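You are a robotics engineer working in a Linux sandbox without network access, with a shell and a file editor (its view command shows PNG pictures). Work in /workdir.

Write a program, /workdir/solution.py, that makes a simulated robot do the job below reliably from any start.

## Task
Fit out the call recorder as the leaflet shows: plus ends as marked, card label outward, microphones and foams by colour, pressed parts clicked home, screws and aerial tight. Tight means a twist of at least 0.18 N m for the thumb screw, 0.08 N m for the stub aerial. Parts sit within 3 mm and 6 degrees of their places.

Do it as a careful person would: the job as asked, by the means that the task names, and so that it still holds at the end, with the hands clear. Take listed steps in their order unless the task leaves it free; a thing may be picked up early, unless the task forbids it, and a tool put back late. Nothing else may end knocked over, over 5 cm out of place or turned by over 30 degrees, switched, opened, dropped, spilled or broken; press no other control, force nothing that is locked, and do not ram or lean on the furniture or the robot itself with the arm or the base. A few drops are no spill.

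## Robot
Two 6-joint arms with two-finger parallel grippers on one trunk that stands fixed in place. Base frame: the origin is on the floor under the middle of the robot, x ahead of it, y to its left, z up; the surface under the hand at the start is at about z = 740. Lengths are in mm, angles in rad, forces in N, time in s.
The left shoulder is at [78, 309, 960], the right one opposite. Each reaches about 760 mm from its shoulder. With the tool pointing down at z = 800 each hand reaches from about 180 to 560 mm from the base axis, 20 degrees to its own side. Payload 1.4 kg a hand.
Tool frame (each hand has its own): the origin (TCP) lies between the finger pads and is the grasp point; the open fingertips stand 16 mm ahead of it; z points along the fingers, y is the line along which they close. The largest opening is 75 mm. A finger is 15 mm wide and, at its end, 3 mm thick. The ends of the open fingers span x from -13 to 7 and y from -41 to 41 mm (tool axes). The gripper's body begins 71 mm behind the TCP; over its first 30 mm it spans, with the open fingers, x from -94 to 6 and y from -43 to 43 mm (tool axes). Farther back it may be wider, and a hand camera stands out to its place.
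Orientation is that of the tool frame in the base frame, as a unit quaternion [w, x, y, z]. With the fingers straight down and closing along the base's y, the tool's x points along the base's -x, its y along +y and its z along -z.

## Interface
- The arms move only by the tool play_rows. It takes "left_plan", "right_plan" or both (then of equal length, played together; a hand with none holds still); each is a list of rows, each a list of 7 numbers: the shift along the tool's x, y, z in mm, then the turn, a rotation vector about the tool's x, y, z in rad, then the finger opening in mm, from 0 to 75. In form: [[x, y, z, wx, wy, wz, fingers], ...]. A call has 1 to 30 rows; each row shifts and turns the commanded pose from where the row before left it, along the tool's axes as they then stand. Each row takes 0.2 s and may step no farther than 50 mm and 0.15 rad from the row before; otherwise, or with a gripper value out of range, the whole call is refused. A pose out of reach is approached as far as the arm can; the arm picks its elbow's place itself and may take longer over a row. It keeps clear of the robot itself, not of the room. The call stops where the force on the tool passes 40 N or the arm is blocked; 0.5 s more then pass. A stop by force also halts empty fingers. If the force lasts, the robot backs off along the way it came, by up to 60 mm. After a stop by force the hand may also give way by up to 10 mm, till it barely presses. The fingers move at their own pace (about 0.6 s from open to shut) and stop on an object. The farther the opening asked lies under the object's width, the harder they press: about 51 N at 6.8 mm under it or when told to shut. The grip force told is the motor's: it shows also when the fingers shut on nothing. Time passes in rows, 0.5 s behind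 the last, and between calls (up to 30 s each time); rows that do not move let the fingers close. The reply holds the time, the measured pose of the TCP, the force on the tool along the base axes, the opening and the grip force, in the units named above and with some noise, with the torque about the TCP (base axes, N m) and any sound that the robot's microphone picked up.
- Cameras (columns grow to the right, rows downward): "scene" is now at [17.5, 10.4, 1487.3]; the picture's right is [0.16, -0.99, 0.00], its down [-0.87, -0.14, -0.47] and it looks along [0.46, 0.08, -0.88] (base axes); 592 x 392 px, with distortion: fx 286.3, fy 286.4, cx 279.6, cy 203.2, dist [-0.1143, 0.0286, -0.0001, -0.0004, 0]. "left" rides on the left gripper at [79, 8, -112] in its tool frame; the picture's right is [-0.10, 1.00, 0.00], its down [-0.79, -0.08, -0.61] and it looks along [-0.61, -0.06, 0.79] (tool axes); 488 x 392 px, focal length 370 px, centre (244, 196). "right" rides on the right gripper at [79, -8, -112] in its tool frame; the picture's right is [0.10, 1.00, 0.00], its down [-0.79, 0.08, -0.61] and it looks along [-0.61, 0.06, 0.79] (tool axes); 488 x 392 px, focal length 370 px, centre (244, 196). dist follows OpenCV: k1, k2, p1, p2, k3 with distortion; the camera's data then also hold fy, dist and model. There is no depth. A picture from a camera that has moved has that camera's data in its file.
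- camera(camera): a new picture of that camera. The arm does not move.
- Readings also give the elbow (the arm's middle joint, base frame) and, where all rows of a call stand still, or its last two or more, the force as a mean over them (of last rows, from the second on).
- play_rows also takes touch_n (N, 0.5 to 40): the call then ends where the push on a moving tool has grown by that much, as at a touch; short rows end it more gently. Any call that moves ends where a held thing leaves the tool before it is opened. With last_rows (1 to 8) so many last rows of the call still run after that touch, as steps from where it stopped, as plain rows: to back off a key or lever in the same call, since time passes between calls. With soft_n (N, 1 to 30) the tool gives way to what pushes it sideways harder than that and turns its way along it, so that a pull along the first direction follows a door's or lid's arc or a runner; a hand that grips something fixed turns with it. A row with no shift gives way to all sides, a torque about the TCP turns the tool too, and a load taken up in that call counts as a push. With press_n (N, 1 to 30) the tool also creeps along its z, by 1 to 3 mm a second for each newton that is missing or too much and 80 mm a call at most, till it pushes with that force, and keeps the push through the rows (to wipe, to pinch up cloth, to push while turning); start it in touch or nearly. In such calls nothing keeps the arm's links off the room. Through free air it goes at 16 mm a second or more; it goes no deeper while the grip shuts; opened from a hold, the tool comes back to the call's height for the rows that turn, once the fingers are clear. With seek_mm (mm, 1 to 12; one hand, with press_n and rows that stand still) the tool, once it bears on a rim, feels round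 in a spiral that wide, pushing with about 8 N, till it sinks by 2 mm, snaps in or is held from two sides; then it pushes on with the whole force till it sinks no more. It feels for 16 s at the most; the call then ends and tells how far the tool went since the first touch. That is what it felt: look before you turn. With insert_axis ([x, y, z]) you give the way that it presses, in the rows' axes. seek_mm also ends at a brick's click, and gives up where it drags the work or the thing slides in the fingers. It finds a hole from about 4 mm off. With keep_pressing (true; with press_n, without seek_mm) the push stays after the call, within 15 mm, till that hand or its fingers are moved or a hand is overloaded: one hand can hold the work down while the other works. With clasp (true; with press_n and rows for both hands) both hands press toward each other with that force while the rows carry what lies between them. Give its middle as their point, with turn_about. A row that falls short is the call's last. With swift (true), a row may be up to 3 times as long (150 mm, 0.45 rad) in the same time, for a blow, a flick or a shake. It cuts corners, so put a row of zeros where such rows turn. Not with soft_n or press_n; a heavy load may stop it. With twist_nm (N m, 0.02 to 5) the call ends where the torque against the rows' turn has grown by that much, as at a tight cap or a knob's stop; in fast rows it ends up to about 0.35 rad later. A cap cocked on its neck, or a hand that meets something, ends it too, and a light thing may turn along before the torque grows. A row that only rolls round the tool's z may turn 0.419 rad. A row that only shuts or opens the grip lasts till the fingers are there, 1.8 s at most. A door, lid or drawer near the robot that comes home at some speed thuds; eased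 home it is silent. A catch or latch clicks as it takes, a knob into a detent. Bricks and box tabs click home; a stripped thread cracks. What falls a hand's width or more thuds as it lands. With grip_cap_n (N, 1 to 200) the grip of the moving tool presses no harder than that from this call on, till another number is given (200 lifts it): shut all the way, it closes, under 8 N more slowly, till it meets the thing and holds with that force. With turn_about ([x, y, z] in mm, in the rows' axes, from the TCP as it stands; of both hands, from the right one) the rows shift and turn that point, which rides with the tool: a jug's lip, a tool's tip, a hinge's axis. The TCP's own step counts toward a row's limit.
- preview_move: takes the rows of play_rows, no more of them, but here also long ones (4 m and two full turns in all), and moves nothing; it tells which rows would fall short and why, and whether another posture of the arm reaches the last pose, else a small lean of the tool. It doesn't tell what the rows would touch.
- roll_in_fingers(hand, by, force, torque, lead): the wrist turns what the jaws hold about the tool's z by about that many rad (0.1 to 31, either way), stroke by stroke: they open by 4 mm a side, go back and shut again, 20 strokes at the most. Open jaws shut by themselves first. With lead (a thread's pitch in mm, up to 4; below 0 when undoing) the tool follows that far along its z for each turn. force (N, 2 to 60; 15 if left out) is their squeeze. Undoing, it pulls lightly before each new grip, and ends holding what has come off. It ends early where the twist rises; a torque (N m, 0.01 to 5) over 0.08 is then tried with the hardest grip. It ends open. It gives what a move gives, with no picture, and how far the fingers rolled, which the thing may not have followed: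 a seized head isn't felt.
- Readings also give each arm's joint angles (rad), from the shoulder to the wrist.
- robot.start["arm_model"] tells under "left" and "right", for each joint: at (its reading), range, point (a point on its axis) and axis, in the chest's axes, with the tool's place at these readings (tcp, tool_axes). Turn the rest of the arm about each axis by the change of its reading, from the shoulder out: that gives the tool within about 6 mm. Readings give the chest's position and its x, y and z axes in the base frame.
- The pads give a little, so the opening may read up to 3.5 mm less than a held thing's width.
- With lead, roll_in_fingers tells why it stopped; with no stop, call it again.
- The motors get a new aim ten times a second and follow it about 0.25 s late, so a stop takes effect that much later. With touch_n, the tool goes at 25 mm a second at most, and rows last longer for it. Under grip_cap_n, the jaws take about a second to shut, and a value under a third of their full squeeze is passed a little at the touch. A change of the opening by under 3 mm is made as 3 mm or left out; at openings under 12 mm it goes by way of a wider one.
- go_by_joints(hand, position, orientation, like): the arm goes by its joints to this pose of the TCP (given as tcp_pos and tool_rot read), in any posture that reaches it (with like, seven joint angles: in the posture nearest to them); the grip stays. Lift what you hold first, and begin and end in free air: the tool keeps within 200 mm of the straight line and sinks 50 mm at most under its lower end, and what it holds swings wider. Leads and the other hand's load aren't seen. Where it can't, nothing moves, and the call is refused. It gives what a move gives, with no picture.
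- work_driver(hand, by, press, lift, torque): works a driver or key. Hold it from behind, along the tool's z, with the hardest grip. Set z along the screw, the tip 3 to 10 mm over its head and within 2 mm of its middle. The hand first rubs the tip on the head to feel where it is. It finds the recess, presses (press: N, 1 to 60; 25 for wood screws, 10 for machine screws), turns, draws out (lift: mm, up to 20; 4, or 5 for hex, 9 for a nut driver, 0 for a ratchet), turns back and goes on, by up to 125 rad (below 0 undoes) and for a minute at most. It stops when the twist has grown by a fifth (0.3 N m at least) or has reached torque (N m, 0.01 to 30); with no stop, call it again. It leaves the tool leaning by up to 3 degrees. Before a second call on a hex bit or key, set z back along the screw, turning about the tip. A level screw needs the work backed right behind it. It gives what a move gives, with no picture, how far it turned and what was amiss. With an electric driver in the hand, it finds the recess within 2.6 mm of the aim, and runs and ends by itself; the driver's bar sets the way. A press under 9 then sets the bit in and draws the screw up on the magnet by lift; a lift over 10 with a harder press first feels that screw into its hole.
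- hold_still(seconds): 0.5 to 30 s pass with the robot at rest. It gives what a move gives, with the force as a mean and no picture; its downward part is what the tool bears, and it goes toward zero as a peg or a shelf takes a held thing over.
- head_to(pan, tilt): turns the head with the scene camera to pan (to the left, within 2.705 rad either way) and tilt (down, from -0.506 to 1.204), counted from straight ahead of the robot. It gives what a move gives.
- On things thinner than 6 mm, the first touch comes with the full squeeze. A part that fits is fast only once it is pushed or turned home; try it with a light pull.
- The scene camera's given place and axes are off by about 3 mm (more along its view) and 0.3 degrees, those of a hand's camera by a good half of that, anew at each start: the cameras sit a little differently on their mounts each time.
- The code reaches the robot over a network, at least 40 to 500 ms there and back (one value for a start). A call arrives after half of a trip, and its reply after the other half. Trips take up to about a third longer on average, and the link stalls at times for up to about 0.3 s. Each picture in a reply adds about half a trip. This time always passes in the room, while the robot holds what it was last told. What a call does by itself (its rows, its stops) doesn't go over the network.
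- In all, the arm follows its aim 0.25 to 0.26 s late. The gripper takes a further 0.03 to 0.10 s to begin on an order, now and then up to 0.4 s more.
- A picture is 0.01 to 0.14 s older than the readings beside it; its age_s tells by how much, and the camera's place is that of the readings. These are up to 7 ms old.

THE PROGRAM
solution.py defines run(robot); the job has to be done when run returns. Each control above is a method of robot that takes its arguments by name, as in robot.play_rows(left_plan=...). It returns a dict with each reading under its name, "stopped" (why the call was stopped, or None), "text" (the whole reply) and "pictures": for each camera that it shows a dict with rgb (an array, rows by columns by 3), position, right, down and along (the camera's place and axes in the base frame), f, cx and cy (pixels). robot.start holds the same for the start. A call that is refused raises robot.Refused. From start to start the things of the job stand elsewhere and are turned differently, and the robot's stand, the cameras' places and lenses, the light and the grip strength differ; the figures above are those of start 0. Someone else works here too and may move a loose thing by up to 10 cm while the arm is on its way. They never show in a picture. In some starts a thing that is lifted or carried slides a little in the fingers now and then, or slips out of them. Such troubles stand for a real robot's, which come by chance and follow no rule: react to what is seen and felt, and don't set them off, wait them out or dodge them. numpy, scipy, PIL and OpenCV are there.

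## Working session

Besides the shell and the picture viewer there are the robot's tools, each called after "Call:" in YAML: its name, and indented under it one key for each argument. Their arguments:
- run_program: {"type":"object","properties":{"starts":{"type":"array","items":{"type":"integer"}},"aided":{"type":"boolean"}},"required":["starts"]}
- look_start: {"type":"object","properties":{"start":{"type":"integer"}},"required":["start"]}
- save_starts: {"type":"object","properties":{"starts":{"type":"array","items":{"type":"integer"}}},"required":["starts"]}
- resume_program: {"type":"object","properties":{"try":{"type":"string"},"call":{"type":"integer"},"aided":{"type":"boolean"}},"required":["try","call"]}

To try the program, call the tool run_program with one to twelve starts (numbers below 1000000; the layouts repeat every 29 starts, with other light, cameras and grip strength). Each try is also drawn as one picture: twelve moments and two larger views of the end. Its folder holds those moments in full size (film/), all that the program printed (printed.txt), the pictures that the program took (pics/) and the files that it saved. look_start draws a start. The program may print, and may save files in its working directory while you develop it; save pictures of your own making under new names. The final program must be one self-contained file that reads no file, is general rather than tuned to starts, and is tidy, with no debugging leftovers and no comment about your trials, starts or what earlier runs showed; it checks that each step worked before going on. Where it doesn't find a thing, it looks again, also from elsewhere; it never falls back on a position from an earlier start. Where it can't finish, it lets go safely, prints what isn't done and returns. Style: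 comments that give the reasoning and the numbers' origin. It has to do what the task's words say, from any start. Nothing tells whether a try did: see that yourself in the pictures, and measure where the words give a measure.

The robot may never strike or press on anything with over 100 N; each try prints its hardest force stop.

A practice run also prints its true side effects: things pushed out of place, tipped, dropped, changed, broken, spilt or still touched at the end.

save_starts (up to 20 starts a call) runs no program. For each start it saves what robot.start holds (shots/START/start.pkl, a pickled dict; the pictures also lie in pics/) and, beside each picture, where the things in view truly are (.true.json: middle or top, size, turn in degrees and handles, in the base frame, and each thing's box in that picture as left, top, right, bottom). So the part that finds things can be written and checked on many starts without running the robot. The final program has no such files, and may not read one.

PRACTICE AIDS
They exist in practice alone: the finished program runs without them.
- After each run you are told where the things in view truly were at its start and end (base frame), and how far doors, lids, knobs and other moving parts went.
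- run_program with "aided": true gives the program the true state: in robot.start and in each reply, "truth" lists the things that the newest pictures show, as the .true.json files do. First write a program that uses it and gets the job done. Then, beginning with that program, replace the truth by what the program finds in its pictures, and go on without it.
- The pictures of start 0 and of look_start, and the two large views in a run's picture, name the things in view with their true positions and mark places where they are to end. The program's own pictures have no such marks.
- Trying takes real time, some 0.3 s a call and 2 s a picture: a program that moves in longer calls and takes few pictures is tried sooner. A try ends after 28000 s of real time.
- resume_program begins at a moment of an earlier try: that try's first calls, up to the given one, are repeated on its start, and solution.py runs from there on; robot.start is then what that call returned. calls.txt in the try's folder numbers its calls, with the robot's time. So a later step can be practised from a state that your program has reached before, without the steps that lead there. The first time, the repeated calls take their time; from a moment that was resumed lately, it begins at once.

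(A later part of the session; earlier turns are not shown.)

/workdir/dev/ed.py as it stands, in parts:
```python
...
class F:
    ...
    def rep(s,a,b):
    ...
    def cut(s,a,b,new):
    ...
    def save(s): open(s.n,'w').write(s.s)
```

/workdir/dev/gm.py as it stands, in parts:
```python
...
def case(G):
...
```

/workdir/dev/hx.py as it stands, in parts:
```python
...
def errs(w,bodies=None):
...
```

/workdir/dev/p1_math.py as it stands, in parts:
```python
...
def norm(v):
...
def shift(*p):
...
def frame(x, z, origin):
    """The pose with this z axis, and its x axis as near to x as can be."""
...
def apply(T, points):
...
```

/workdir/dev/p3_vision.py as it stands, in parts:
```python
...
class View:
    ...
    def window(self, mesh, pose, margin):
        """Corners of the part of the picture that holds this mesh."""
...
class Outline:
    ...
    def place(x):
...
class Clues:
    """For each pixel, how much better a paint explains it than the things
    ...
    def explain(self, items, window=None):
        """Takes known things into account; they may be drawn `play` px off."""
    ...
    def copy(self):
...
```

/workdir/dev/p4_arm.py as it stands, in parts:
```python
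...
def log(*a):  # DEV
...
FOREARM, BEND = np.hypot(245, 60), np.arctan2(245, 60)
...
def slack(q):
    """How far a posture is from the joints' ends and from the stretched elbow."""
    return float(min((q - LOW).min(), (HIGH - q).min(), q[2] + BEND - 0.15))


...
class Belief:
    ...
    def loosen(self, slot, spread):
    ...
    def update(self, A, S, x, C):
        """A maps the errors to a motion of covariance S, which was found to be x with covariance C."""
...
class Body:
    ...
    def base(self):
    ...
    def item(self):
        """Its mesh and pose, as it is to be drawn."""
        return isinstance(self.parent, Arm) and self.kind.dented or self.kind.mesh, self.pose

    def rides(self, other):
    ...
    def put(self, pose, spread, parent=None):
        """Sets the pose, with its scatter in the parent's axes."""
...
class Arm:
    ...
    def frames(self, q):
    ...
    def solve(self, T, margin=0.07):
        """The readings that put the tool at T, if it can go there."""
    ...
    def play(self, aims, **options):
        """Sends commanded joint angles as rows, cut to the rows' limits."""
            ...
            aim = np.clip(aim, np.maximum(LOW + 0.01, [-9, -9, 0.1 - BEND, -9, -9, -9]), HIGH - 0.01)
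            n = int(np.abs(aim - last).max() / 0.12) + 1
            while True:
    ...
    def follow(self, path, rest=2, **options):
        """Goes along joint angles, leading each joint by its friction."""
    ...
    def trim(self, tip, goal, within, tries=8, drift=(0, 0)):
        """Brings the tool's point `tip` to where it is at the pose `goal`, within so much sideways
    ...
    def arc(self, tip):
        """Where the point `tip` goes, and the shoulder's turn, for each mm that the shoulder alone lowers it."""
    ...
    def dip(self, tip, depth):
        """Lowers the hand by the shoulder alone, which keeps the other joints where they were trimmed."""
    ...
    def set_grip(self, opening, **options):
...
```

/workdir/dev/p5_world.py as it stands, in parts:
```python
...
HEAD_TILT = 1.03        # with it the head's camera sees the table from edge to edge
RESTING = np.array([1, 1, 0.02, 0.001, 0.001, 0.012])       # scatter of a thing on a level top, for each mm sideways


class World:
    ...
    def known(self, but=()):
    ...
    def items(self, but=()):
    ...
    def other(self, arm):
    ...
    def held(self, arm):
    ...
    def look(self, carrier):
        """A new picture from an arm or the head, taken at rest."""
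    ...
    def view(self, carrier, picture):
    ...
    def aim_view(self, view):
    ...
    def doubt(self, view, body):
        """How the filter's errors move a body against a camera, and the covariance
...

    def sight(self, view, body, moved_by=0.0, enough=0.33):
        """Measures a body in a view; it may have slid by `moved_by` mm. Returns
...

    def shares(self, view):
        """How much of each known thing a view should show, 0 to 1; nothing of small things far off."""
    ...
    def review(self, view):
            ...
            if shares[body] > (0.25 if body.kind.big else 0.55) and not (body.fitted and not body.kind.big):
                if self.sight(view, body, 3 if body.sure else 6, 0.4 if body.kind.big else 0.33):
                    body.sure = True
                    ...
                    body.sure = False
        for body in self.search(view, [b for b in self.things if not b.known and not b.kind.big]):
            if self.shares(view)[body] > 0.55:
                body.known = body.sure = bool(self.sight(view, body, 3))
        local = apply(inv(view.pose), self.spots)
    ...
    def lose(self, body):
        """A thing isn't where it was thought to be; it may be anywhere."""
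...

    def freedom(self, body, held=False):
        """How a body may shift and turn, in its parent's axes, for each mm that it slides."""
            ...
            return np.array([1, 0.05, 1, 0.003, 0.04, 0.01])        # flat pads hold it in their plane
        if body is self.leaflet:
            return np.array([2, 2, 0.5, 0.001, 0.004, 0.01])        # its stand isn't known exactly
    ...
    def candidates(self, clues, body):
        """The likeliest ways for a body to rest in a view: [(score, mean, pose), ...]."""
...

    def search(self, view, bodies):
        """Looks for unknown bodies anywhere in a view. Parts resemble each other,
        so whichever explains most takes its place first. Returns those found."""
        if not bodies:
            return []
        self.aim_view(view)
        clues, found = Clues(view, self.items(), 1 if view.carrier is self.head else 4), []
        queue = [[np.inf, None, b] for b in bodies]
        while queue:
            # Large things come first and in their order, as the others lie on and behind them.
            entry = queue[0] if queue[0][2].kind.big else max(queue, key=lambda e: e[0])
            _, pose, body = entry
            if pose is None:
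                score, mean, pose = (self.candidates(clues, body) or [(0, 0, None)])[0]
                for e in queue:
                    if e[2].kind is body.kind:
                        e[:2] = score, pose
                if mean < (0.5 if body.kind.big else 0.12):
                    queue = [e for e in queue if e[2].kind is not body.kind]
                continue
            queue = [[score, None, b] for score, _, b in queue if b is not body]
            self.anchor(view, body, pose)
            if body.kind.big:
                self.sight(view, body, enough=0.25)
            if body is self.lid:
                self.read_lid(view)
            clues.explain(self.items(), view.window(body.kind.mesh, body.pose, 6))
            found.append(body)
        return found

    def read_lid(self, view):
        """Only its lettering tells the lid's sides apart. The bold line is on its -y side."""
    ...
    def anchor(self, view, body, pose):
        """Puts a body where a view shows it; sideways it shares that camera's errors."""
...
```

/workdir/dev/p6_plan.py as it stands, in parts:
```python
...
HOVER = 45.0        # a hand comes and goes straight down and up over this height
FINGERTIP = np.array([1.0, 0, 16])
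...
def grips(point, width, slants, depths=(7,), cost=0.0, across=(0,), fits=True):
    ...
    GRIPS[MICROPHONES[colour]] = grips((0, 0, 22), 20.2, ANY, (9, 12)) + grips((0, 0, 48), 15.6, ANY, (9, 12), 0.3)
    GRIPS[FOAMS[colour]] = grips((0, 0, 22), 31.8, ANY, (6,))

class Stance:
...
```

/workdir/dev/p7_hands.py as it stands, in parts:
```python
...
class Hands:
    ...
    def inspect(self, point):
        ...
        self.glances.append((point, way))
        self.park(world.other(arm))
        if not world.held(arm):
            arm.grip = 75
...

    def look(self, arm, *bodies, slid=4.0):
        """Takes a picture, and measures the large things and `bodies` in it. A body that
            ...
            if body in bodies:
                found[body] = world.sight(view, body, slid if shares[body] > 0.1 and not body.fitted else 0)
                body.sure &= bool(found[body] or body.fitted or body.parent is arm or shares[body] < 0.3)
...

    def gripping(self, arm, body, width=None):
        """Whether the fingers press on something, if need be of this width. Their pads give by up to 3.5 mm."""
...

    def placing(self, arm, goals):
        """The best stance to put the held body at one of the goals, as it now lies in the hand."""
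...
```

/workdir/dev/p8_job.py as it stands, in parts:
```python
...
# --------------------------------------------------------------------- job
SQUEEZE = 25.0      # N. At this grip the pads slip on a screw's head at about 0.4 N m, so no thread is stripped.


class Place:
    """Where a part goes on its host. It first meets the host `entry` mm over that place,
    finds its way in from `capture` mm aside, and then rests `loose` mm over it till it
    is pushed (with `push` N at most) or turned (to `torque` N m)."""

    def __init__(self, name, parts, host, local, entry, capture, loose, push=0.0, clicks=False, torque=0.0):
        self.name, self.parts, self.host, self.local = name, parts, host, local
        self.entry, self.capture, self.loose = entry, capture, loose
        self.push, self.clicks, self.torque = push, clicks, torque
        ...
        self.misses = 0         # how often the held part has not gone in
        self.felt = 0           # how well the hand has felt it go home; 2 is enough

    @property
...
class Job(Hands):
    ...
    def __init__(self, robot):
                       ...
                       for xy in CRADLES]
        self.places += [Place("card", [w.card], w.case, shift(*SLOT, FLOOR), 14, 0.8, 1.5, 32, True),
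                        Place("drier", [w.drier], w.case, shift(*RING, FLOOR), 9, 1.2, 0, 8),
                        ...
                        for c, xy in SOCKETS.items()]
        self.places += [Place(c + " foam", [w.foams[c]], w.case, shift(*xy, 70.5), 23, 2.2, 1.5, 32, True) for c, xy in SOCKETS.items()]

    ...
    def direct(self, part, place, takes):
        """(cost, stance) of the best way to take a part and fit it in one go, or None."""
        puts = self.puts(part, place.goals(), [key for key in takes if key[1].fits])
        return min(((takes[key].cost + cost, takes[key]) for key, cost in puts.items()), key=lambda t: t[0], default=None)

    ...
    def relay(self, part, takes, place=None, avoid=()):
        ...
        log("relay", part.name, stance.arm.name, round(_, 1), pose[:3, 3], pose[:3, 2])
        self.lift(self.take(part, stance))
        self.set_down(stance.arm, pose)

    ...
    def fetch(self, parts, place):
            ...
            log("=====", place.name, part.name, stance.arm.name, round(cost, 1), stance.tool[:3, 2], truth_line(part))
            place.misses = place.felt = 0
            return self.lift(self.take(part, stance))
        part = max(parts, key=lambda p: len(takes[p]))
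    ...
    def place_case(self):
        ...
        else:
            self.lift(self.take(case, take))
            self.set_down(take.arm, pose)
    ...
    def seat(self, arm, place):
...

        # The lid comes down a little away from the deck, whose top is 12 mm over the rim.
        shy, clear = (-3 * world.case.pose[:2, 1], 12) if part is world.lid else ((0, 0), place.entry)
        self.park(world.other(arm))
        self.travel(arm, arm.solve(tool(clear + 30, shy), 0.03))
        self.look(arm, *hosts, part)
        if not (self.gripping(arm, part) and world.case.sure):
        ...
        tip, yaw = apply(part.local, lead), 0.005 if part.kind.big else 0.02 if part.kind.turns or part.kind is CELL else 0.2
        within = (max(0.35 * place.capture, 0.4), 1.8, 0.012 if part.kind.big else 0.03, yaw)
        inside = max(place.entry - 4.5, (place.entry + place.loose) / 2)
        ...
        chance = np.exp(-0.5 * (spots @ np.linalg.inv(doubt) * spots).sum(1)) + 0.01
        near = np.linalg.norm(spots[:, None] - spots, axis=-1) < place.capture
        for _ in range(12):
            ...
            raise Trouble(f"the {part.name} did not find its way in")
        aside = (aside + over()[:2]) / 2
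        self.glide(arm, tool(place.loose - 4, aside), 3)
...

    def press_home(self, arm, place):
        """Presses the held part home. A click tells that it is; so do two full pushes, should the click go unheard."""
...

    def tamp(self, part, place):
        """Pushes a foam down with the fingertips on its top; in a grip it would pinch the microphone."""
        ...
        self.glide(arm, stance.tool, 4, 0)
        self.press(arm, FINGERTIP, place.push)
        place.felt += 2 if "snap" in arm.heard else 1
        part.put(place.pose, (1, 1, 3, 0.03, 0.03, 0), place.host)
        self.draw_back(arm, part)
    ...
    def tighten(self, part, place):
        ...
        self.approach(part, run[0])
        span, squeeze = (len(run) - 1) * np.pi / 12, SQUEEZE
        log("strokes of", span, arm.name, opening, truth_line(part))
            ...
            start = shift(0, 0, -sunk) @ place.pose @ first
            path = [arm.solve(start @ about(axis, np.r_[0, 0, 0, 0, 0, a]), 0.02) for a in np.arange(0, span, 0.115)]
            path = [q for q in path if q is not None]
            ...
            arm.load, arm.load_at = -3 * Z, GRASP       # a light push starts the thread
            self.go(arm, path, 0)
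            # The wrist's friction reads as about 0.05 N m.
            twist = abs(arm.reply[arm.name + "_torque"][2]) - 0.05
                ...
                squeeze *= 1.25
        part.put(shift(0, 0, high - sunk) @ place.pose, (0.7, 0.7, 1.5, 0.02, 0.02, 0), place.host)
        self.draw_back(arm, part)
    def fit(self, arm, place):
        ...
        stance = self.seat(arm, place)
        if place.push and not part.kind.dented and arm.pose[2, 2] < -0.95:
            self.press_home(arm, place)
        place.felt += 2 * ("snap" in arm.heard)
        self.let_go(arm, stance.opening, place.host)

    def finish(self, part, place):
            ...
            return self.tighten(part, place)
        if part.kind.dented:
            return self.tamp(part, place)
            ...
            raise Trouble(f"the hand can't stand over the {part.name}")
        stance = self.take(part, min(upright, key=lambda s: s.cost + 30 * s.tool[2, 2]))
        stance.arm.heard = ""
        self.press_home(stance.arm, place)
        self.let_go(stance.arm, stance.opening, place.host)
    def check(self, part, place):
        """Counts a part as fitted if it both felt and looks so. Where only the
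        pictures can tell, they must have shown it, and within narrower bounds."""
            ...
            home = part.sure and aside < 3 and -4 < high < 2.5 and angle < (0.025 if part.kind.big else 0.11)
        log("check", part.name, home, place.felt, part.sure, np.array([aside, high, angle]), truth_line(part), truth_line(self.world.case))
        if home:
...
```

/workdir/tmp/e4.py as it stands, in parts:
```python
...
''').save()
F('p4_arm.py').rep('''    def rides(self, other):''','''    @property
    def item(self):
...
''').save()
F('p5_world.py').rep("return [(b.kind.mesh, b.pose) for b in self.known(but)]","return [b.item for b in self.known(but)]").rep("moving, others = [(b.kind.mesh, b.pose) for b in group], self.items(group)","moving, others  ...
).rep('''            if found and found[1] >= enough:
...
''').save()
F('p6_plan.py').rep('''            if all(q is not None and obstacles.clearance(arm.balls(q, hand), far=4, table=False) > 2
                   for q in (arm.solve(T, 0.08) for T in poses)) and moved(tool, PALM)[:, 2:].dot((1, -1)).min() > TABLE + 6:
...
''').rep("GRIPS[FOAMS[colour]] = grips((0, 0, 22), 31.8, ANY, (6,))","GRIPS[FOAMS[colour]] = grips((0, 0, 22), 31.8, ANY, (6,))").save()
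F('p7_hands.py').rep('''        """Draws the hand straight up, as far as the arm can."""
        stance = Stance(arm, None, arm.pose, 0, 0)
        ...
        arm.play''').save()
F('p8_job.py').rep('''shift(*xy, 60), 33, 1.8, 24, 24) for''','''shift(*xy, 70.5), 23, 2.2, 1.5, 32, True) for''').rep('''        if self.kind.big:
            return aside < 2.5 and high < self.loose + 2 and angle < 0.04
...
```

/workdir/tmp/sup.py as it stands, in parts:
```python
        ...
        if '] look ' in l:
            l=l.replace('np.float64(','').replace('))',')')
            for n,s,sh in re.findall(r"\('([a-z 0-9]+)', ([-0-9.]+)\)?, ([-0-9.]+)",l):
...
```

View /workdir/tmp/a.png

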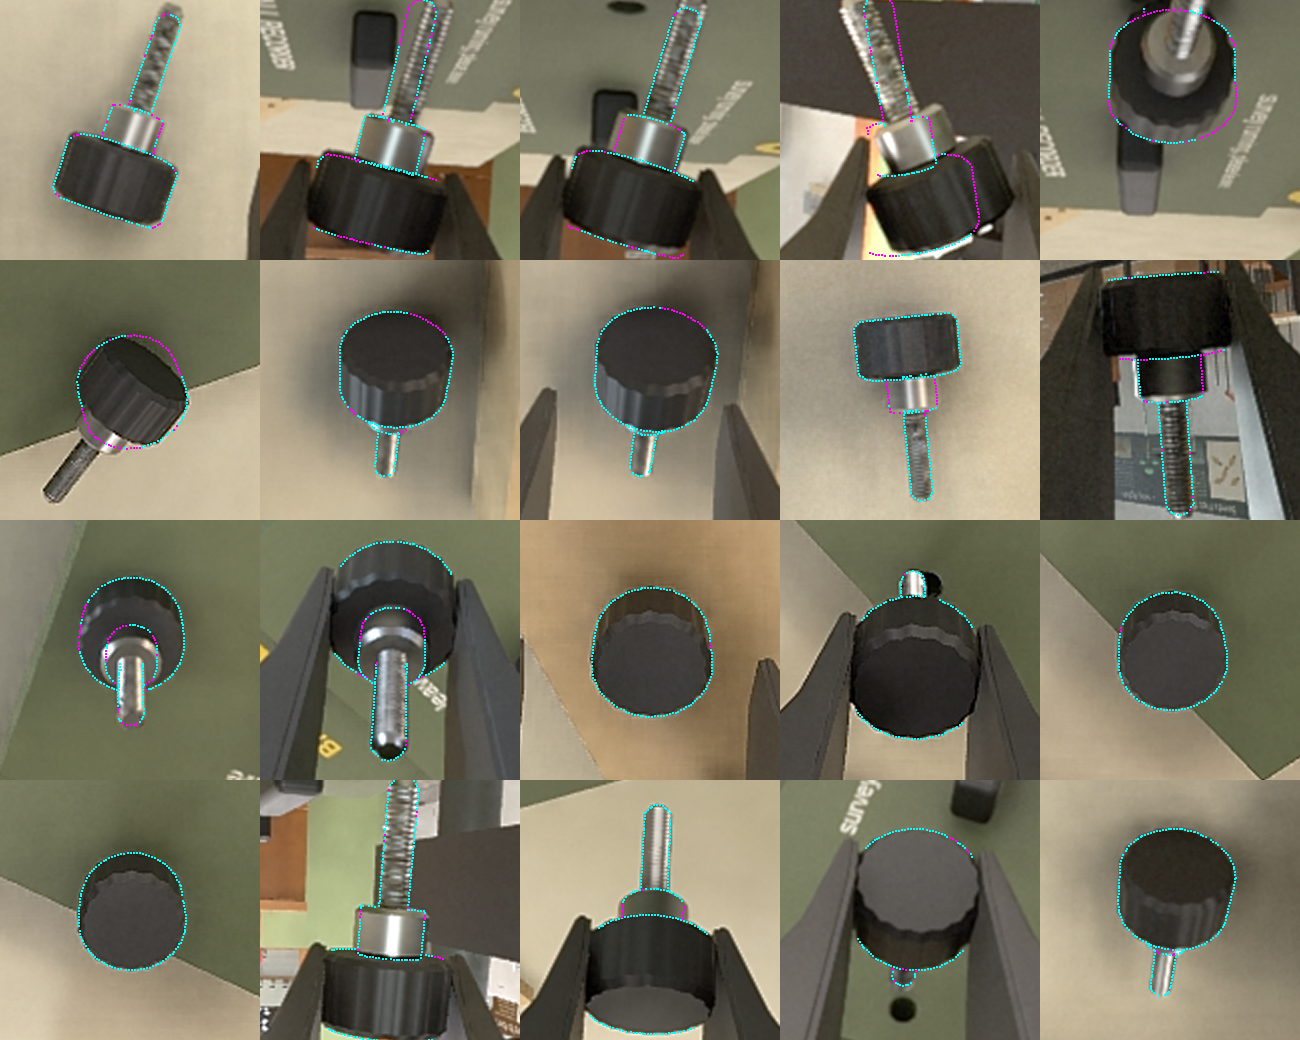

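```bash
cd /workdir; grep "GRIP\|TRY\|released\|lifted\|>>\|above\|deep\|raised" runs/022_start30/log.txt | sed 's/np.float64//g' | cut -c1-190; grep -n "shut\|GRIP" runs/020_start30/log.txt | head -30 | cut -c1-150
```

```text
[12 395] GRIP 2.0 28.5 0.3 None
[13 397] lifted [1.31 1.03 3.46 0.   0.01 0.  ]
[17 400] lifted over [ 130.41 -140.45    2.24] true [ 129. -141.    4.] tilt 1 [-0.3, -0.1, -1.5] 28.5 1.2 ov/0017.jpg
[26 409] above over [ 2.13  0.14 29.83] true [ 2.  0. 32.] tilt 1 [1.0, 0.2, 0.9] 28.5 1.0 ov/0026.jpg
[33 417] TRY (0, 0) over [ 0.17  0.24 18.22] true [ 0.  0. 21.] tilt 1 [1.6, 1.1, 1.8] 28.5 1.0 ov/0033.jpg
[36 420] deep over [-0.17  0.19  6.06] true [ 0.  0. 21.] tilt 1 [-0.5, -0.6, 2.8] 28.5 1.4 ov/0036.jpg
[40 424] released over [-0. -0.  0.] true [0. 0. 1.] tilt 0 [0.4, 0.0, 0.0] 45.5 0.1 ov/0040.jpg
[45 430]    >> stopped in row 1 (right hand): the held thing left the tool; the commanded pose is now the measured one
[46 431] GRIP 3.5 27.0 2.1 None
[49 436] raised over [-0.27 -0.29 32.1 ] true [0. 0. 1.] tilt 0 [0.4, -0.4, -1.9] 26.6 0.1 ov/0049.jpg
[52 440]    >> heard: snap
[55 443] TRY (0, 0) over [ 1.99  0.39 23.11] true [0. 0. 0.] tilt 1 [2.1, 2.2, 11.0] 26.6 0.1 ov/0055.jpg
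[59 446] released over [-0. -0.  0.] true [0. 0. 0.] tilt 0 [-0.5, 0.0, 0.6] 44.8 0.0 ov/0059.jpg
[62 451]    >> heard: pop
[63 452] GRIP 2 30.0 0.8 None
[66 457] raised over [-1.65 -1.87 30.43] true [-1. -1. 30.] tilt 1 [-0.2, 0.4, -0.8] 30.0 0.7 ov/0066.jpg
[72 463] TRY (0, 2) over [-1.62  0.87 18.02] true [-1.  1. 19.] tilt 5 [1.9, 1.7, 0.3] 30.0 1.1 ov/0072.jpg
[78 471] TRY (0, 0) over [ 0.01 -0.35  9.95] true [ 0.  0. 11.] tilt 1 [0.6, 0.5, 1.4] 30.0 0.9 ov/0078.jpg
[82 475] released over [-0. -0.  0.] true [0. 0. 1.] tilt 0 [0.9, 0.6, 0.4] 44.8 0.1 ov/0082.jpg
[85 479] GRIP 2 30.0 0.2 None
[88 484] raised over [-1.43 -1.87 29.61] true [-1. -1. 29.] tilt 1 [-0.1, -1.3, -1.5] 30.0 0.9 ov/0088.jpg
[95 492] TRY (2, 0) over [ 0.8  -0.12 15.35] true [ 2.  0. 16.] tilt 5 [0.6, -0.6, 0.9] 30.0 1.1 ov/0095.jpg
[101 499] TRY (0, 0) over [ 0.41 -0.38 10.21] true [ 1.  0. 11.] tilt 4 [0.2, 0.9, 1.0] 30.0 0.7 ov/0101.jpg
[105 503] released over [-0. -0.  0.] true [0. 0. 1.] tilt 0 [-0.4, -0.3, 1.0] 44.8 0.1 ov/0105.jpg
[108 507]    >> stopped in row 1 (right hand): the held thing left the tool; the commanded pose is now the measured one
[109 508] GRIP 5 25.5 4.3 None
[110 511]    >> heard: snap
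[112 512] raised over [-1.52 -2.45 29.71] true [ 0.  0. -1.] tilt 0 [0.4, 0.1, -1.3] 25.2 0.0 ov/0112.jpg
[118 519] TRY (0, 0) over [ 0.87  0.93 22.95] true [ 0. -1. -1.] tilt 0 [1.3, 1.1, 12.0] 25.2 0.3 ov/0118.jpg
[122 523] released over [-0. -0.  0.] true [ 0.  0. -1.] tilt 0 [-0.1, 0.5, 1.3] 45.1 0.0 ov/0122.jpg
[125 528] GRIP 2 28.5 1.0 None
[128 532] raised over [-1.68 -2.62 29.58] true [ 0.  0. -1.] tilt 0 [-0.2, -0.3, -2.5] 28.1 0.0 ov/0128.jpg
[135 540] TRY (-3, 0) over [-2.85  0.14 22.32] true [ 0.  0. -1.] tilt 0 [1.9, 1.8, 4.5] 28.1 0.2 ov/0135.jpg
[143 550] TRY (0, 0) over [ 0.37  0.22 21.94] true [ 0.  0. -1.] tilt 0 [1.6, -0.4, 12.3] 28.1 0.6 ov/0143.jpg
[147 553] released over [-0. -0.  0.] true [ 0.  0. -1.] tilt 0 [0.6, -0.5, 0.3] 45.1 0.0 ov/0147.jpg
[151 558] GRIP 2 29.2 0.3 None
[154 563] raised over [-1.62 -2.98 29.14] true [ 0.  0. -1.] tilt 0 [0.2, -0.1, -1.7] 29.2 0.1 ov/0154.jpg
[160 569] TRY (0, -3) over [-1.34 -1.62 17.57] true [ 0.  0. -1.] tilt 0 [0.8, 1.6, 0.0] 29.2 0.4 ov/0160.jpg
[168 578] TRY (0, 0) over [ 0.1  -2.07 11.74] true [ 0.  0. -1.] tilt 0 [0.2, 0.8, 2.5] 29.2 0.8 ov/0168.jpg
[172 582] released over [-0. -0.  0.] true [ 0.  0. -1.] tilt 0 [0.0, 0.7, 0.4] 45.5 0.0 ov/0172.jpg
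[187 603]    >> stopped in row 1 (right hand): the held thing left the tool; the commanded pose is now the measured one
[188 604] GRIP 2.0 28.5 1.1 None
[189 606] lifted [ 2.99 -0.04  2.22  0.    0.   -0.  ]
```

```bash
cd /workdir; for r in 021_start30 021_start45 021_start34; do echo $r; grep " stroke \|strokes of\|>>\|check screw\|check aerial" runs/$r/log.txt | sed 's/np.float64//g' | awk '/strokes of/{p=1} p{print} /check aerial True/{exit}' | awk '!/ stroke /|| $5>0.05' | cut -c1-150 | head -40; done
```

```text
021_start30
[411 667] strokes of 3.93 right 45.5 [331.0, -97.0, 791.0] yaw -20.0 tilt 0
[501 893]  stroke 9 0.22 [-0.37 -2.11  3.44 -0.02 -0.01 -0.07] [3.1, 0.6, 3.4] 24.1 None
[511 917]    >> stopped in row 30 (right hand): the held thing left the tool; the commanded pose is now the measured one
[528 944] strokes of 3.93 right 45.5 [330.0, -97.0, 785.0] yaw 91.0 tilt 0
[533 958]  stroke 0 0.16 [-3.14 -1.91  1.85 -0.   -0.01 -0.06] [2.4, -1.6, 2.5] 24.1 None
[542 981]  stroke 1 0.57 [ 3.12 -2.42  2.03 -0.01  0.01 -0.09] [2.9, 0.6, 2.9] 24.4 None
[548 988] check screw 1 True 2 True [1.08 1.86 0.01] [330.0, -97.0, 785.0] yaw 77.0 tilt 0 [310.0, 5.0, 764.0] yaw 90.0 tilt 0
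[575 1026] check screw 2 False 0 True [0.23 6.33 0.  ] [332.0, 107.0, 791.0] yaw 34.0 tilt 0 [310.0, 5.0, 764.0] yaw 90.0 tilt 0
[588 1050] strokes of 3.93 left 45.5 [332.0, 107.0, 791.0] yaw 34.0 tilt 0
[660 1242]  stroke 8 0.15 [ 0.01  0.03  2.14 -0.   -0.01 -0.05] [0.3, -1.8, 0.6] 24.1 None
[668 1262]    >> stopped in row 24 (left hand): the held thing left the tool; the commanded pose is now the measured one
[682 1285] strokes of 3.93 left 45.5 [331.0, 107.0, 785.0] yaw 144.0 tilt 0
[687 1298]  stroke 0 0.24 [-5.92 -0.6   0.91 -0.01 -0.04 -0.07] [0.1, -3.1, 3.4] 23.7 None
[695 1320]  stroke 1 0.21 [ 6.11 -0.21  0.85 -0.02  0.02 -0.07] [3.1, -1.2, -0.2] 24.1 None
[703 1342]  stroke 2 0.43 [ 3.57 -1.15  0.93 -0.01  0.   -0.1 ] [2.9, -2.3, 0.9] 24.4 None
[709 1348] check screw 2 True 2 True [1.18 1.94 0.01] [331.0, 107.0, 785.0] yaw 122.0 tilt 0 [310.0, 5.0, 764.0] yaw 90.0 tilt 0
[749 1414] check aerial False 0 True [0.81 4.58 0.01] [250.0, 6.0, 818.0] yaw -106.0 tilt 0 [310.0, 5.0, 764.0] yaw 90.0 tilt 0
[759 1429] strokes of 2.88 right 27.8 [250.0, 6.0, 818.0] yaw -106.0 tilt 0
[802 1541]  stroke 6 0.12 [ 2.65 -1.93  1.89 -0.    0.01 -0.06] [1.9, 0.9, 0.8] 20.4 None
[808 1548] check aerial True 2 True [0.35 0.67 0.01] [250.0, 6.0, 815.0] yaw -104.0 tilt 0 [310.0, 5.0, 764.0] yaw 90.0 tilt 0
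021_start45
[779 1451] strokes of 3.93 left 45.5 [289.0, 215.0, 791.0] yaw 44.0 tilt 0
[866 1690]  stroke 8 0.19 [ 0.83 -2.16  0.69 -0.02  0.01 -0.06] [2.3, -2.0, 1.0] 23.9 None
[875 1717]    >> stopped in row 29 (left hand): the held thing left the tool; the commanded pose is now the measured one
[890 1747] strokes of 3.93 left 45.5 [289.0, 216.0, 785.0] yaw 153.0 tilt 0
[896 1763]  stroke 0 0.4 [-2.21 -1.7   0.77 -0.01 -0.02 -0.08] [1.2, -2.4, 4.1] 24.3 None
[902 1772] check screw 2 True 2 True [0.96 2.57 0.01] [289.0, 216.0, 785.0] yaw 148.0 tilt 0 [310.0, 114.0, 764.0] yaw -90.0 tilt 0
[963 1891] check screw 1 False 0 True [2.02 4.68 0.07] [289.0, 11.0, 791.0] yaw -90.0 tilt 0 [310.0, 113.0, 764.0] yaw -90.0 tilt 0
[974 1919] strokes of 3.93 left 45.5 [289.0, 11.0, 791.0] yaw -90.0 tilt 0
[1049 2139]  stroke 8 0.16 [-0.43 -0.96  2.14 -0.    0.01 -0.04] [-1.0, -2.9, 1.7] 24.3 None
[1058 2165]  stroke 9 0.41 [-1.47 -0.58  2.14 -0.02 -0.02 -0.08] [1.0, -3.1, 1.9] 23.9 None
[1066 2176] check screw 1 True 2 True [ 0.68 -0.21  0.01] [289.0, 11.0, 785.0] yaw 12.0 tilt 0 [310.0, 113.0, 764.0] yaw -90.0 tilt 0
[1123 2281] check aerial False 0 True [0.09 3.   0.  ] [370.0, 113.0, 818.0] yaw -9.0 tilt 0 [310.0, 113.0, 764.0] yaw -90.0 tilt 0
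[1139 2317] strokes of 3.93 left 33.8 [370.0, 113.0, 818.0] yaw -9.0 tilt 0
[1184 2440]  stroke 4 0.07 [-0.08 -1.25  2.42 -0.01 -0.01 -0.05] [1.7, -1.6, 1.9] 20.1 None
[1193 2466]  stroke 5 0.15 [-0.8  -1.11  2.51 -0.01 -0.01 -0.06] [1.7, -0.9, 1.3] 20.1 None
[1199 2475] check aerial True 2 True [0.19 0.29 0.  ] [370.0, 113.0, 815.0] yaw 0.0 tilt 0 [310.0, 113.0, 764.0] yaw -90.0 tilt 0
021_start34
[812 1178] strokes of 3.93 left 45.5 [332.0, 26.0, 791.0] yaw -49.0 tilt 0
[882 1364]  stroke 8 0.26 [ 0.76 -0.81  2.54 -0.02  0.01 -0.05] [2.1, -3.9, 1.3] 24.5 None
[888 1371] check screw 2 True 2 True [0.31 0.15 0.  ] [332.0, 26.0, 785.0] yaw 110.0 tilt 0 [354.0, -76.0, 764.0] yaw -90.0 tilt 0
[958 1484] check screw 1 False 0 True [ 7.27 -7.48  0.01] [332.0, -172.0, 809.0] yaw 156.0 tilt 180 [354.0, -76.0, 764.0] yaw -90.0 tilt 0
[992 1536] check screw 1 False 0 True [ 9.23 -2.11  0.02] [329.0, -183.0, 809.0] yaw -176.0 tilt 180 [354.0, -76.0, 764.0] yaw -90.0 tilt 0
[1027 1586] check screw 1 False 0 True [ 7.35 -2.7   0.01] [329.0, -179.0, 809.0] yaw -88.0 tilt 180 [354.0, -76.0, 764.0] yaw -90.0 tilt 0
[1067 1641] check screw 1 False 0 True [ 8.64 -2.96  0.01] [327.0, -181.0, 809.0] yaw 2.0 tilt 180 [354.0, -76.0, 764.0] yaw -90.0 tilt 0
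[1114 1706] check screw 1 False 0 True [ 8.19 -2.18  0.02] [328.0, -180.0, 809.0] yaw -13.0 tilt 180 [354.0, -76.0, 764.0] yaw -90.0 tilt 0
[1163 1774] check screw 1 False 0 True [ 8.77 -3.38  0.02] [327.0, -180.0, 808.0] yaw -13.0 tilt 180 [354.0, -76.0, 764.0] yaw -90.0 tilt 0
[1199 1822] check screw 1 False 0 True [ 7.05 -2.63  0.02] [329.0, -180.0, 808.0] yaw 39.0 tilt 180 [354.0, -76.0, 764.0] yaw -90.0 tilt 0
[1236 1871] check screw 1 False 0 True [ 4.78 -2.99  0.03] [332.0, -179.0, 808.0] yaw 70.0 tilt 180 [354.0, -76.0, 764.0] yaw -90.0 tilt 0
[1250 1890] strokes of 3.93 right 45.5 [332.0, -179.0, 808.0] yaw 70.0 tilt 180
[1362 2132] check screw 1 False 0 True [1.35 3.46 0.02] [334.0, -176.0, 791.0] yaw -66.0 tilt 0 [354.0, -74.0, 764.0] yaw -90.0 tilt 0
[1376 2155] strokes of 3.93 right 45.5 [334.0, -176.0, 791.0] yaw -66.0 tilt 0
[1456 2368]    >> stopped in row 5 (right hand): the held thing left the tool; the commanded pose is now the measured one
[1473 2396] strokes of 3.93 right 45.5 [333.0, -176.0, 785.0] yaw 33.0 tilt 0
[1478 2409]  stroke 0 0.47 [10.99 -1.79  0.63 -0.02  0.03 -0.11] [3.5, 2.6, -0.2] 24.1 None
[1484 2416] check screw 1 True 2 True [0.79 1.11 0.01] [333.0, -176.0, 785.0] yaw 28.0 tilt 0 [354.0, -74.0, 764.0] yaw -90.0 tilt 0
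[1517 2460] check aerial False 0 True [0.25 3.85 0.  ] [414.0, -74.0, 818.0] yaw -20.0 tilt 0 [354.0, -74.0, 764.0] yaw -90.0 tilt 0
[1528 2479] strokes of 3.93 right 27.8 [414.0, -74.0, 818.0] yaw -20.0 tilt 0
[1568 2580]  stroke 4 0.28 [ 5.43 -0.71 -0.19 -0.01  0.01 -0.08] [4.0, 1.3, 2.0] 20.6 None
[1574 2587] check aerial True 2 True [0.2  0.47 0.  ] [414.0, -74.0, 815.0] yaw -23.0 tilt 0 [354.0, -74.0, 764.0] yaw -90.0 tilt 0
```

```bash
cd /workdir/dev; cat > /tmp/e2.py <<'EOF'
from ed import F
f=F('p4_arm.py')
f.rep('''        """Its mesh and pose, as it is to be drawn."""
        return isinstance(self.parent, Arm) and self.kind.dented or self.kind.mesh, self.pose''','''        return self.kind.mesh, self.pose''')
f.rep('q[2] + BEND - 0.15))','0.35 * (q[2] + BEND - 0.12)))')
f.rep('np.abs(aim - last).max() / 0.12) + 1','np.abs(aim - last).max() / 0.14) + 1')
f.save()

f=F('p5_world.py')
f.rep('''for each mm sideways
''','''for each mm sideways
TUMBLE = np.array([0, 0, 3, 0.15, 0.15, 0.1])               # and what is added where it may be caught aslant
''')
f.cut('    def sight(self','    def shares(self','''    def sight(self, view, body, moved_by=0.0, enough=0.42, guesses=()):
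        """Measures a body in a view. If it may have slid, by `moved_by` mm, it may also have tilted, lie end for end
        or be at one of the poses `guesses`. Returns the share of its outline that was found, or 0 if that wasn't enough."""
        self.aim_view(view)
        group = [body] + [b for b in self.known() if b.rides(body)]
        others, cov, slid = self.items(group), self.belief.cov, self.freedom(body) * moved_by
        # Each account is a pose, its further scatter, and how much better it has to fit than the first.
        twins = [body.pose @ body.kind.twin] if moved_by and body.kind.twin is not None and body.pose[2, 2] < 0.9 else []
        accounts = [(body.pose, 0 * slid, 0.0)]
        if moved_by:
            accounts += [(T, slid, 0.06) for T in [*twins, *guesses, body.pose]]
            accounts += [(T, slid + TUMBLE, 0.1) for T in [body.pose, *guesses[:1]] if not body.kind.big]
        best = -np.inf, 0.0, cov, body.local, None
        for k, (pose, spread, handicap) in enumerate(accounts):
            self.belief.cov, body.local = cov.copy(), inv(body.base) @ pose
            self.belief.loosen(body.slot, spread)
            A, S = self.doubt(view, body)
            found = fit(view, [b.item for b in group], others, body.centre, S)
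            if found and found[1] >= enough:
                x, support, H, count = found
                # About 0.3 of a wrong outline finds edges by chance; a long one that fits tells the more.
                merit = support - 0.004 * x @ np.linalg.solve(S, x)
                evidence = count * (merit - handicap - 0.3)
                if evidence > best[0]:
                    best = evidence, merit, self.belief.cov, body.local, (A, S, x, np.linalg.inv(np.linalg.inv(S) + H))
            if best[1] > 0.68 and k >= len(twins):
                break
        _, merit, self.belief.cov, body.local, measured = best
        if measured:
            self.belief.update(*measured)
            self.aim_view(view)
        return max(merit, 0.01) if measured else 0.0

''')
f.rep('''                if self.sight(view, body, 3 if body.sure else 6, 0.4 if body.kind.big else 0.33):''','''                if self.sight(view, body, 3 if body.sure else 6):''')
f.rep('''        for body in self.search(view, [b for b in self.things if not b.known and not b.kind.big]):
            if self.shares(view)[body] > 0.55:
                body.known = body.sure = bool(self.sight(view, body, 3))''','''        for body, rivals in self.search(view, [b for b in self.things if not b.known and not b.kind.big]).items():
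            if self.shares(view)[body] > 0.55:
                body.known = body.sure = bool(self.sight(view, body, 3, guesses=rivals))''')
f.cut('    def freedom(self','        if body is self.leaflet:','''    def freedom(self, body):
        """How a body may shift and turn, in its parent's axes, for each mm that it slides."""
        if isinstance(body.parent, Arm):        # flat pads hold it in their plane, where it slides mostly downward
            x, _, z = np.maximum(np.abs(body.base[2, :3]), 0.4)
            return np.array([x, 0.05, z, 0.003, 0.03, 0.01])
''')
f.cut('    def search(self','    def read_lid','''    def search(self, view, bodies):
        """Looks for unknown bodies anywhere in a view. Parts resemble each other, so whichever explains
        most takes its place first. Returns those found, each with other ways in which it may rest there."""
        if not bodies:
            return {}
        self.aim_view(view)
        clues, found = Clues(view, self.items(), 1 if view.carrier is self.head else 4), {}
        queue = [[np.inf, None, b] for b in bodies]
        while queue:
            # Large things come first and in their order, as the others lie on and behind them.
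            _, poses, body = queue[0] if queue[0][2].kind.big else max(queue, key=lambda e: e[0])
            if poses is None:
                scores, means, poses = zip(*(self.candidates(clues, body) or [(0, 0, None)]))
                for e in queue:
                    if e[2].kind is body.kind:
                        e[:2] = scores[0], poses
                if means[0] < (0.5 if body.kind.big else 0.12):
                    queue = [e for e in queue if e[2].kind is not body.kind]
                continue
            queue = [[score, None, b] for score, _, b in queue if b is not body]
            self.anchor(view, body, poses[0])
            if body.kind.big:
                self.sight(view, body, enough=0.25)
            if body is self.lid:
                self.read_lid(view)
            clues.explain(self.items(), view.window(body.kind.mesh, body.pose, 6))
            found[body] = [T for T in poses if norm(apply(T, body.kind.middle) - body.centre) < body.kind.size
                           and T[:3, 2] @ body.pose[:3, 2] < 0.97][:4]
        return found

''')
f.save()

f=F('p6_plan.py')
f.rep("grips((0, 0, 22), 31.8, ANY, (6,))","grips((0, 0, 27), 31.8, ANY, (6,))")
f.save()

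f=F('p7_hands.py')
f.rep("def look(self, arm, *bodies, slid=4.0):","def look(self, arm, *bodies, slid=4.0, guesses=()):")
f.rep("world.sight(view, body, slid if shares[body] > 0.1 and not body.fitted else 0)","world.sight(view, body, slid if shares[body] > 0.1 and not body.fitted else 0, guesses=guesses)")
f.cut('    def gripping(self','    def placing(self','''    def gripping(self, arm, body):
        """Whether the hand still holds a body. The light grip on a foam doesn't show in the motor's force."""
        if body.kind.soft:
            return "left the tool" not in arm.heard or self.look(arm, body)[0]
        return arm.reply[arm.name + "_grip_force"] > 5 and arm.width > 0.4

    def shut(self, body, stance, force=200):
        """Grips a body, and checks its width; the pads give by up to 3.5 mm."""
        arm, width = stance.arm, stance.grip.width
        if body.kind.soft:
            self.pinch(arm, width)
        else:
            arm.set_grip(0, grip_cap_n=force)
        arm.heard = ""
        log("shut", arm.width, arm.reply[arm.name + "_grip_force"])
        if not (self.gripping(arm, body) and -5 < arm.width - width < 2.5):
            body.sure = False
            raise Trouble(f"the fingers shut to {arm.width:.1f} mm on the {body.name}")

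    def pinch(self, arm, width):
        """Dents a foam by about 1.7 mm, which carries it; at 3 mm its bore no longer takes the microphone.
        The fingers overshoot by up to 1.5 mm and make no small steps, so they are set anew till it is right."""
        order = width - 1
        for _ in range(12):
            for opening in (order + 4.5, order, order):
                arm.grip = opening
                arm.play([arm.aim] * 2)
            miss = arm.width - width + 1.7
            log(" pinch", order, arm.width)
            if abs(miss) < 0.5:
                break
            order -= 0.5 * miss

    def take(self, body, stance):
        """Shuts the fingers that stand round a body."""
        arm = stance.arm
        self.shut(body, stance)
        local = inv(arm.pose) @ body.pose
        if not body.kind.big:
            # The pads have turned and centred it between them.
            due = inv(stance.grip.pose)
            axis = due[:3, 2] if abs(due[1, 2]) > 0.9 else local[:3, 2] * (1, 0, 1)
            pivot = apply(stance.grip.pose, (-1, 0, 9)) * Z
            local = frame(due[:3, 0], axis, apply(local, pivot) * (1, 0, 1)) @ shift(-pivot)
        body.put(arm.pose @ local, (1.2, 0.5, 1, 0.01, 0.025, 0.015), arm)
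        self.grips[arm], self.trying = stance.grip, None

    def lift(self, body, stance):
        """Takes a body up from where it rests, and looks how it lies in the hand."""
        stance = self.approach(body, stance)
        arm, rest = stance.arm, body.pose
        lay = inv(arm.pose) @ rest
        self.take(body, stance)
        arm.load, arm.load_at = Z * body.kind.weight, apply(body.local, body.kind.middle)
        self.glide(arm, stance.raised(HOVER), 6)
        log("lifted", gap(stance.raised(HOVER), arm.pose))
        if not body.kind.big:
            # A short thing may be jammed askew as it lay, and a foam may have stayed behind.
            self.look(arm, body, guesses=[arm.pose @ lay] + [rest] * body.kind.soft)
            log("in hand", gap(inv(stance.grip.pose), body.local), errs(self.world, [body]))
            if norm(body.centre - apply(rest, body.kind.middle)) < HOVER / 3:
                self.world.lose(body)
                raise Trouble(f"the {body.name} did not come along")

''')
f.save()

f=F('p8_job.py')
f.cut('SQUEEZE =','\n\nclass Place','''SQUEEZE = 28.0      # N. At this grip the pads slip on a screw's head at about 0.4 N m, so no thread is stripped.
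''')
f.rep('''finds its way in from `capture` mm aside, and then rests `loose` mm over it till it
    is pushed (with `push` N at most) or turned (to `torque` N m)."""''','''finds its way in from `capture` mm aside (along the host's x and y), and then rests `loose`
    mm over it till it is pushed (with `push` N at most) or turned (to `torque` N m)."""''')
f.rep("self.entry, self.capture, self.loose = entry, capture, loose","self.entry, self.capture, self.loose = entry, capture * np.ones(2), loose")
f.rep('''        self.felt = 0           # how well the hand has felt it go home; 2 is enough
''','''        self.pushes = 0         # how often it has had the full push
        self.felt = False       # whether it has clicked, or stopped the turning hand
''')
f.rep("shift(*SLOT, FLOOR), 14, 0.8, 1.5, 32, True)","shift(*SLOT, FLOOR), 9.5, (0.7, 2), 1.5, 32, True)")
f.rep("shift(*xy, 70.5), 23, 2.2, 1.5, 32, True)","shift(*xy, 69), 24, 2.2, 1.5, 32, True)")
f.rep('''        """(cost, stance) of the best way to take a part and fit it in one go, or None."""
        puts = self.puts(part, place.goals(), [key for key in takes if key[1].fits])''','''        """(cost, stance) of the best way to take a part and fit it in one go, or None.
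        A screw's head is too short to be swivelled into line by the pads."""
        puts = self.puts(part, place.goals(), [key for key, s in takes.items() if s.grip.fits and not (s.swivel and part.kind is SCREW)])''')
f.rep("self.lift(self.take(part, stance))\n        self.set_down(stance.arm, pose)","self.lift(part, stance)\n        self.set_down(stance.arm, pose)")
f.rep('''            place.misses = place.felt = 0
            return self.lift(self.take(part, stance))''','''            place.misses, place.pushes, place.felt = 0, 0, False
            return self.lift(part, stance)''')
f.rep("self.lift(self.take(case, take))","self.lift(case, take)")
f.cut("        # The lid comes down a little","        self.park(world.other(arm))\n        self.travel(arm, arm.solve(tool(clear","""        # The lid comes down a little away from the deck, whose top is 12 mm over the rim.
        # The flared sides of the card's slot stand 14 mm high.
        shy = -3 * world.case.pose[:2, 1] * (part is world.lid)
        clear, height = {LID: (12, 9), CARD: (14, 15.5)}.get(part.kind, (place.entry, place.entry + 4.5))
""")
f.rep("max(0.35 * place.capture, 0.4)","max(0.35 * place.capture.min(), 0.4)")
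f.cut("        near = np.linalg.norm(spots[:, None]","        aside = (aside + over()[:2]) / 2","""        mouth = place.host.pose[:2, :2] / place.capture
        near = np.linalg.norm((spots[:, None] - spots) @ mouth, axis=-1) < 1
        for _ in range(2 if part.kind.soft else 12):
            if part is world.lid and over()[2] > 11:
                arm.trim(tip, tool(17, shy), (1.2, 2.5, *within[2:]), 4)
                self.glide(arm, tool(8.5, shy), 3)
            aside, drift = spots[(near @ chance).argmax()], arm.arc(tip)[0][:2]
            arm.trim(tip, tool(height, aside - drift * (height - place.entry)), within, drift=drift)
            aside = over()[:2] + drift * (over()[2] - place.entry)
            if part.kind.soft:
                # A foam that meets the rim slides in the light grip, which only a picture tells.
                arm.dip(tip, over()[2] - place.entry + 2)
                self.glide(arm, tool(place.entry - 10, aside), 2)
                self.look(arm, part, slid=2, guesses=[shift(0, 0, place.entry - over()[2]) @ part.pose])
            for _ in range(0 if part.kind.soft else 2):
                if over()[2] > inside:
                    arm.dip(tip, over()[2] - inside + 4.5)      # on a rim, that presses with some 3 N
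            log("hop", aside, "->", over(), arm.reply[arm.name + "_force"], np.sqrt(np.diag(doubt)))
            if over()[2] < inside:
                break
            chance[np.linalg.norm((spots - aside) @ mouth, axis=1) < 1] *= 0.15
            arm.dip(tip, over()[2] - height)
        else:
            place.misses += 2 * part.kind.soft      # it has slid as far as the fingers allow
            raise Trouble(f"the {part.name} did not find its way in")
""")
f.cut('''    def press_home(self''','''    def tamp(self''','''    def press_home(self, arm, place, tip=None):
        self.press(arm, apply(self.world.held(arm).local, place.lead) if tip is None else tip, place.push)
        place.pushes += 1
        place.felt |= "snap" in arm.heard

''')
f.rep('''        self.press(arm, FINGERTIP, place.push)
        place.felt += 2 if "snap" in arm.heard else 1
''','''        self.press_home(arm, place, FINGERTIP)
''')
f.rep("span, squeeze = (len(run) - 1) * np.pi / 12, SQUEEZE","span, squeeze = min((len(run) - 1) * np.pi / 12, 3.9), SQUEEZE      # a stroke has to fit into one call")
f.rep("np.arange(0, span, 0.115)","np.arange(0, span, 0.132)")
f.cut("            self.go(arm, path, 0)\n            # The wrist's","        part.put(shift(0, 0, high - sunk)",'''            # It is turned 0.1 N m beyond what is asked, as the joints' friction blurs the reading by half that.
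            arm.follow(path, 0, twist_nm=place.torque + 0.1)
            stop, twist = arm.reply["stopped"] or "", abs(arm.reply[arm.name + "_torque"][2])
            log(" stroke", stroke, round(twist, 2), gap(arm.frames(path[-1])[-1], arm.pose), arm.reply[arm.name + "_force"], arm.width, stop)
            self.relax(arm)
            arm.set_grip(opening, grip_cap_n=200)
            if "twist" in stop or "torque" in stop:
                place.felt, sunk = True, min(sunk + span / (2 * np.pi), high)
                break
            if "left the tool" in stop or twist > 0.05 + 0.7 * place.torque:
                squeeze *= 1.2      # the pads have slipped, or are about to
            elif stop:
                raise Trouble(stop)
''')
f.rep("not part.kind.dented and","not part.kind.soft and")
f.rep('''        place.felt += 2 * ("snap" in arm.heard)
''','''        place.felt |= "snap" in arm.heard
''')
f.rep("if part.kind.dented:","if part.kind.soft:")
f.rep('''        stance = self.take(part, min(upright, key=lambda s: s.cost + 30 * s.tool[2, 2]))
        stance.arm.heard = ""
''','''        stance = self.approach(part, min(upright, key=lambda s: s.cost + 30 * s.tool[2, 2]))
        self.take(part, stance)
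''')
f.cut('''        """Counts a part as fitted if''','''        log("check"''','''        """Counts a part as fitted if it both felt and looks so. Where only the pictures can tell, they must have
        shown it within narrower bounds; a part that should have clicked must also have had the full push twice."""
        aside, high, angle = place.miss(part)
        if place.felt:
            home = aside < 6 and -6 < high < 4.5 and angle < 0.2
        else:
            home = (part.sure and aside < 3 and -4 < high < 2.5 and angle < (0.025 if part.kind.big else 0.11)
                    and not place.torque and place.pushes >= 2 * place.clicks)
''')
f.rep("home, place.felt, part.sure","home, place.felt, place.pushes, part.sure")
f.save()
EOF
PYTHONPATH=.:$PYTHONPATH python /tmp/e2.py && grep -n "dented\|freedom(" p*.py; grep -rn "twist\|torque against" ../runs/*/printed.txt ../runs/*/log.txt 2>/dev/null | head -5 | cut -c1-250; cat dry.py | head -60
```

```text
p5_world.py:175:        others, cov, slid = self.items(group), self.belief.cov, self.freedom(body) * moved_by
p5_world.py:242:    def freedom(self, body):
p5_world.py:345:        self.belief.loosen(body.slot, self.freedom(body) * (2 + 0.005 * norm(body.centre - view.pose[:3, 3])))
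p7_hands.py:292:        self.world.belief.loosen(body.slot, self.world.freedom(body) * 2 + (0, 0, 1.5, 0.01, 0.01, 0))
p7_hands.py:343:        body.put(shift(way * 0.7) @ body.pose, self.world.freedom(body) * norm(way) / 4)
"""dev: runs the planner through a whole job with things teleported"""
import sys; sys.path.insert(0,'/workdir/dev')
from tw import *
import p8_job
from p8_job import *
p8_job.truth_line=lambda b:None
TR=pickle.load(open('/workdir/tmp/truth9.pkl','rb'))
class Dry(Job):
    def __init__(s,n,poses):
        Arm.resync=lambda a:None
        r=Fake(pickle.load(open(f'/workdir/shots/{n%29}/start.pkl','rb')));r.Refused=KeyboardInterrupt
        super().__init__(r);w=s.world;s.line=f'{n}:'
        w.table=np.array([[195,-600],[968,600.]])
        for b in w.things:
            if b.name in poses: b.put(poses[b.name],np.zeros(6));b.sure=True
        w.card.put(w.card.pose,np.zeros(6),w.board)
        for a in w.arms: s.park(a)
    def survey(s): pass
    def locate(s): pass
    def recover(s): pass
    def travel(s,arm,goal,rest=2):
        if goal is None or not(s.planner.route(arm,goal,25.) or s.planner.route(arm,goal,10.) or s.planner.route(arm,goal,3.)): s.line+=' NOROUTE'
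        if goal is not None: arm.q=goal
    def take(s,body,st):
        a=st.arm;s.park(s.world.other(a));s.travel(a,a.solve(st.raised(HOVER)));a.q=a.solve(st.tool)
        body.put(a.pose@inv(st.grip.pose),np.zeros(6),a);s.grips[a]=st.grip;s.st=st
        s.line+=f' {a.name[0].upper()}:{body.name[0]+body.name[-1] if " " in body.name else body.name}{np.degrees(np.arccos(min(1,-st.tool[2,2]))):.0f}';return st
    def lift(s,st): st.arm.q=st.arm.solve(st.raised(HOVER))
    def put(s,arm,goals,parent=None):
        b=s.world.held(arm);st=s.placing(arm,goals)
        if st is None: s.line+=' BADPUT';raise Trouble('badput')
        s.travel(arm,arm.solve(st.raised(HOVER)));b.put(st.tool@b.local,np.zeros(6),parent);s.line+=f'>{np.degrees(np.arccos(min(1,-st.tool[2,2]))):.0f}';return st
    def set_down(s,arm,goal): s.put(arm,[goal]);s.line+='(T)'
    def fit(s,arm,place):
        b=s.world.held(arm);st=s.put(arm,place.goals(),place.host)
        if st.tool[2,2]<-.95 and not place.torque: place.felt=2
    def finish(s,part,place):
        if place.torque:
            run=max((s.sweep(a,part,part.pose,g) for a in s.world.arms for g in GRIPS[part.kind] if g.pose[2,2]<-.99),key=len);s.line+=f'(turn{len(run)})'
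        elif not [x for x in s.planner.takes(part).values() if x.tool[2,2]<-.95 and x.grip.fits]: s.line+='(NOUP)'
        place.felt=2
    def drag(s,b):
        r=s.planner.rake(b);s.line+=f' DRAG:{b.name}{r and r[1][:2].round()}'
        if not r: raise Trouble('norake')
        b.put(shift(r[1]*.6)@b.pose,np.zeros(6))
    def persist(s,step,tries): return super().persist(step,min(tries,8))
if __name__=='__main__':
  for n in list(map(int,sys.argv[1:])) or TR:
    t=time.time();j=Dry(n,TR[n][1]);j.work();c=j.world.case.pose;print(j.line,'| case',c[:2,3].round(),round(np.degrees(yaw_of(c))),round(time.time()-t),'s',flush=True)
```

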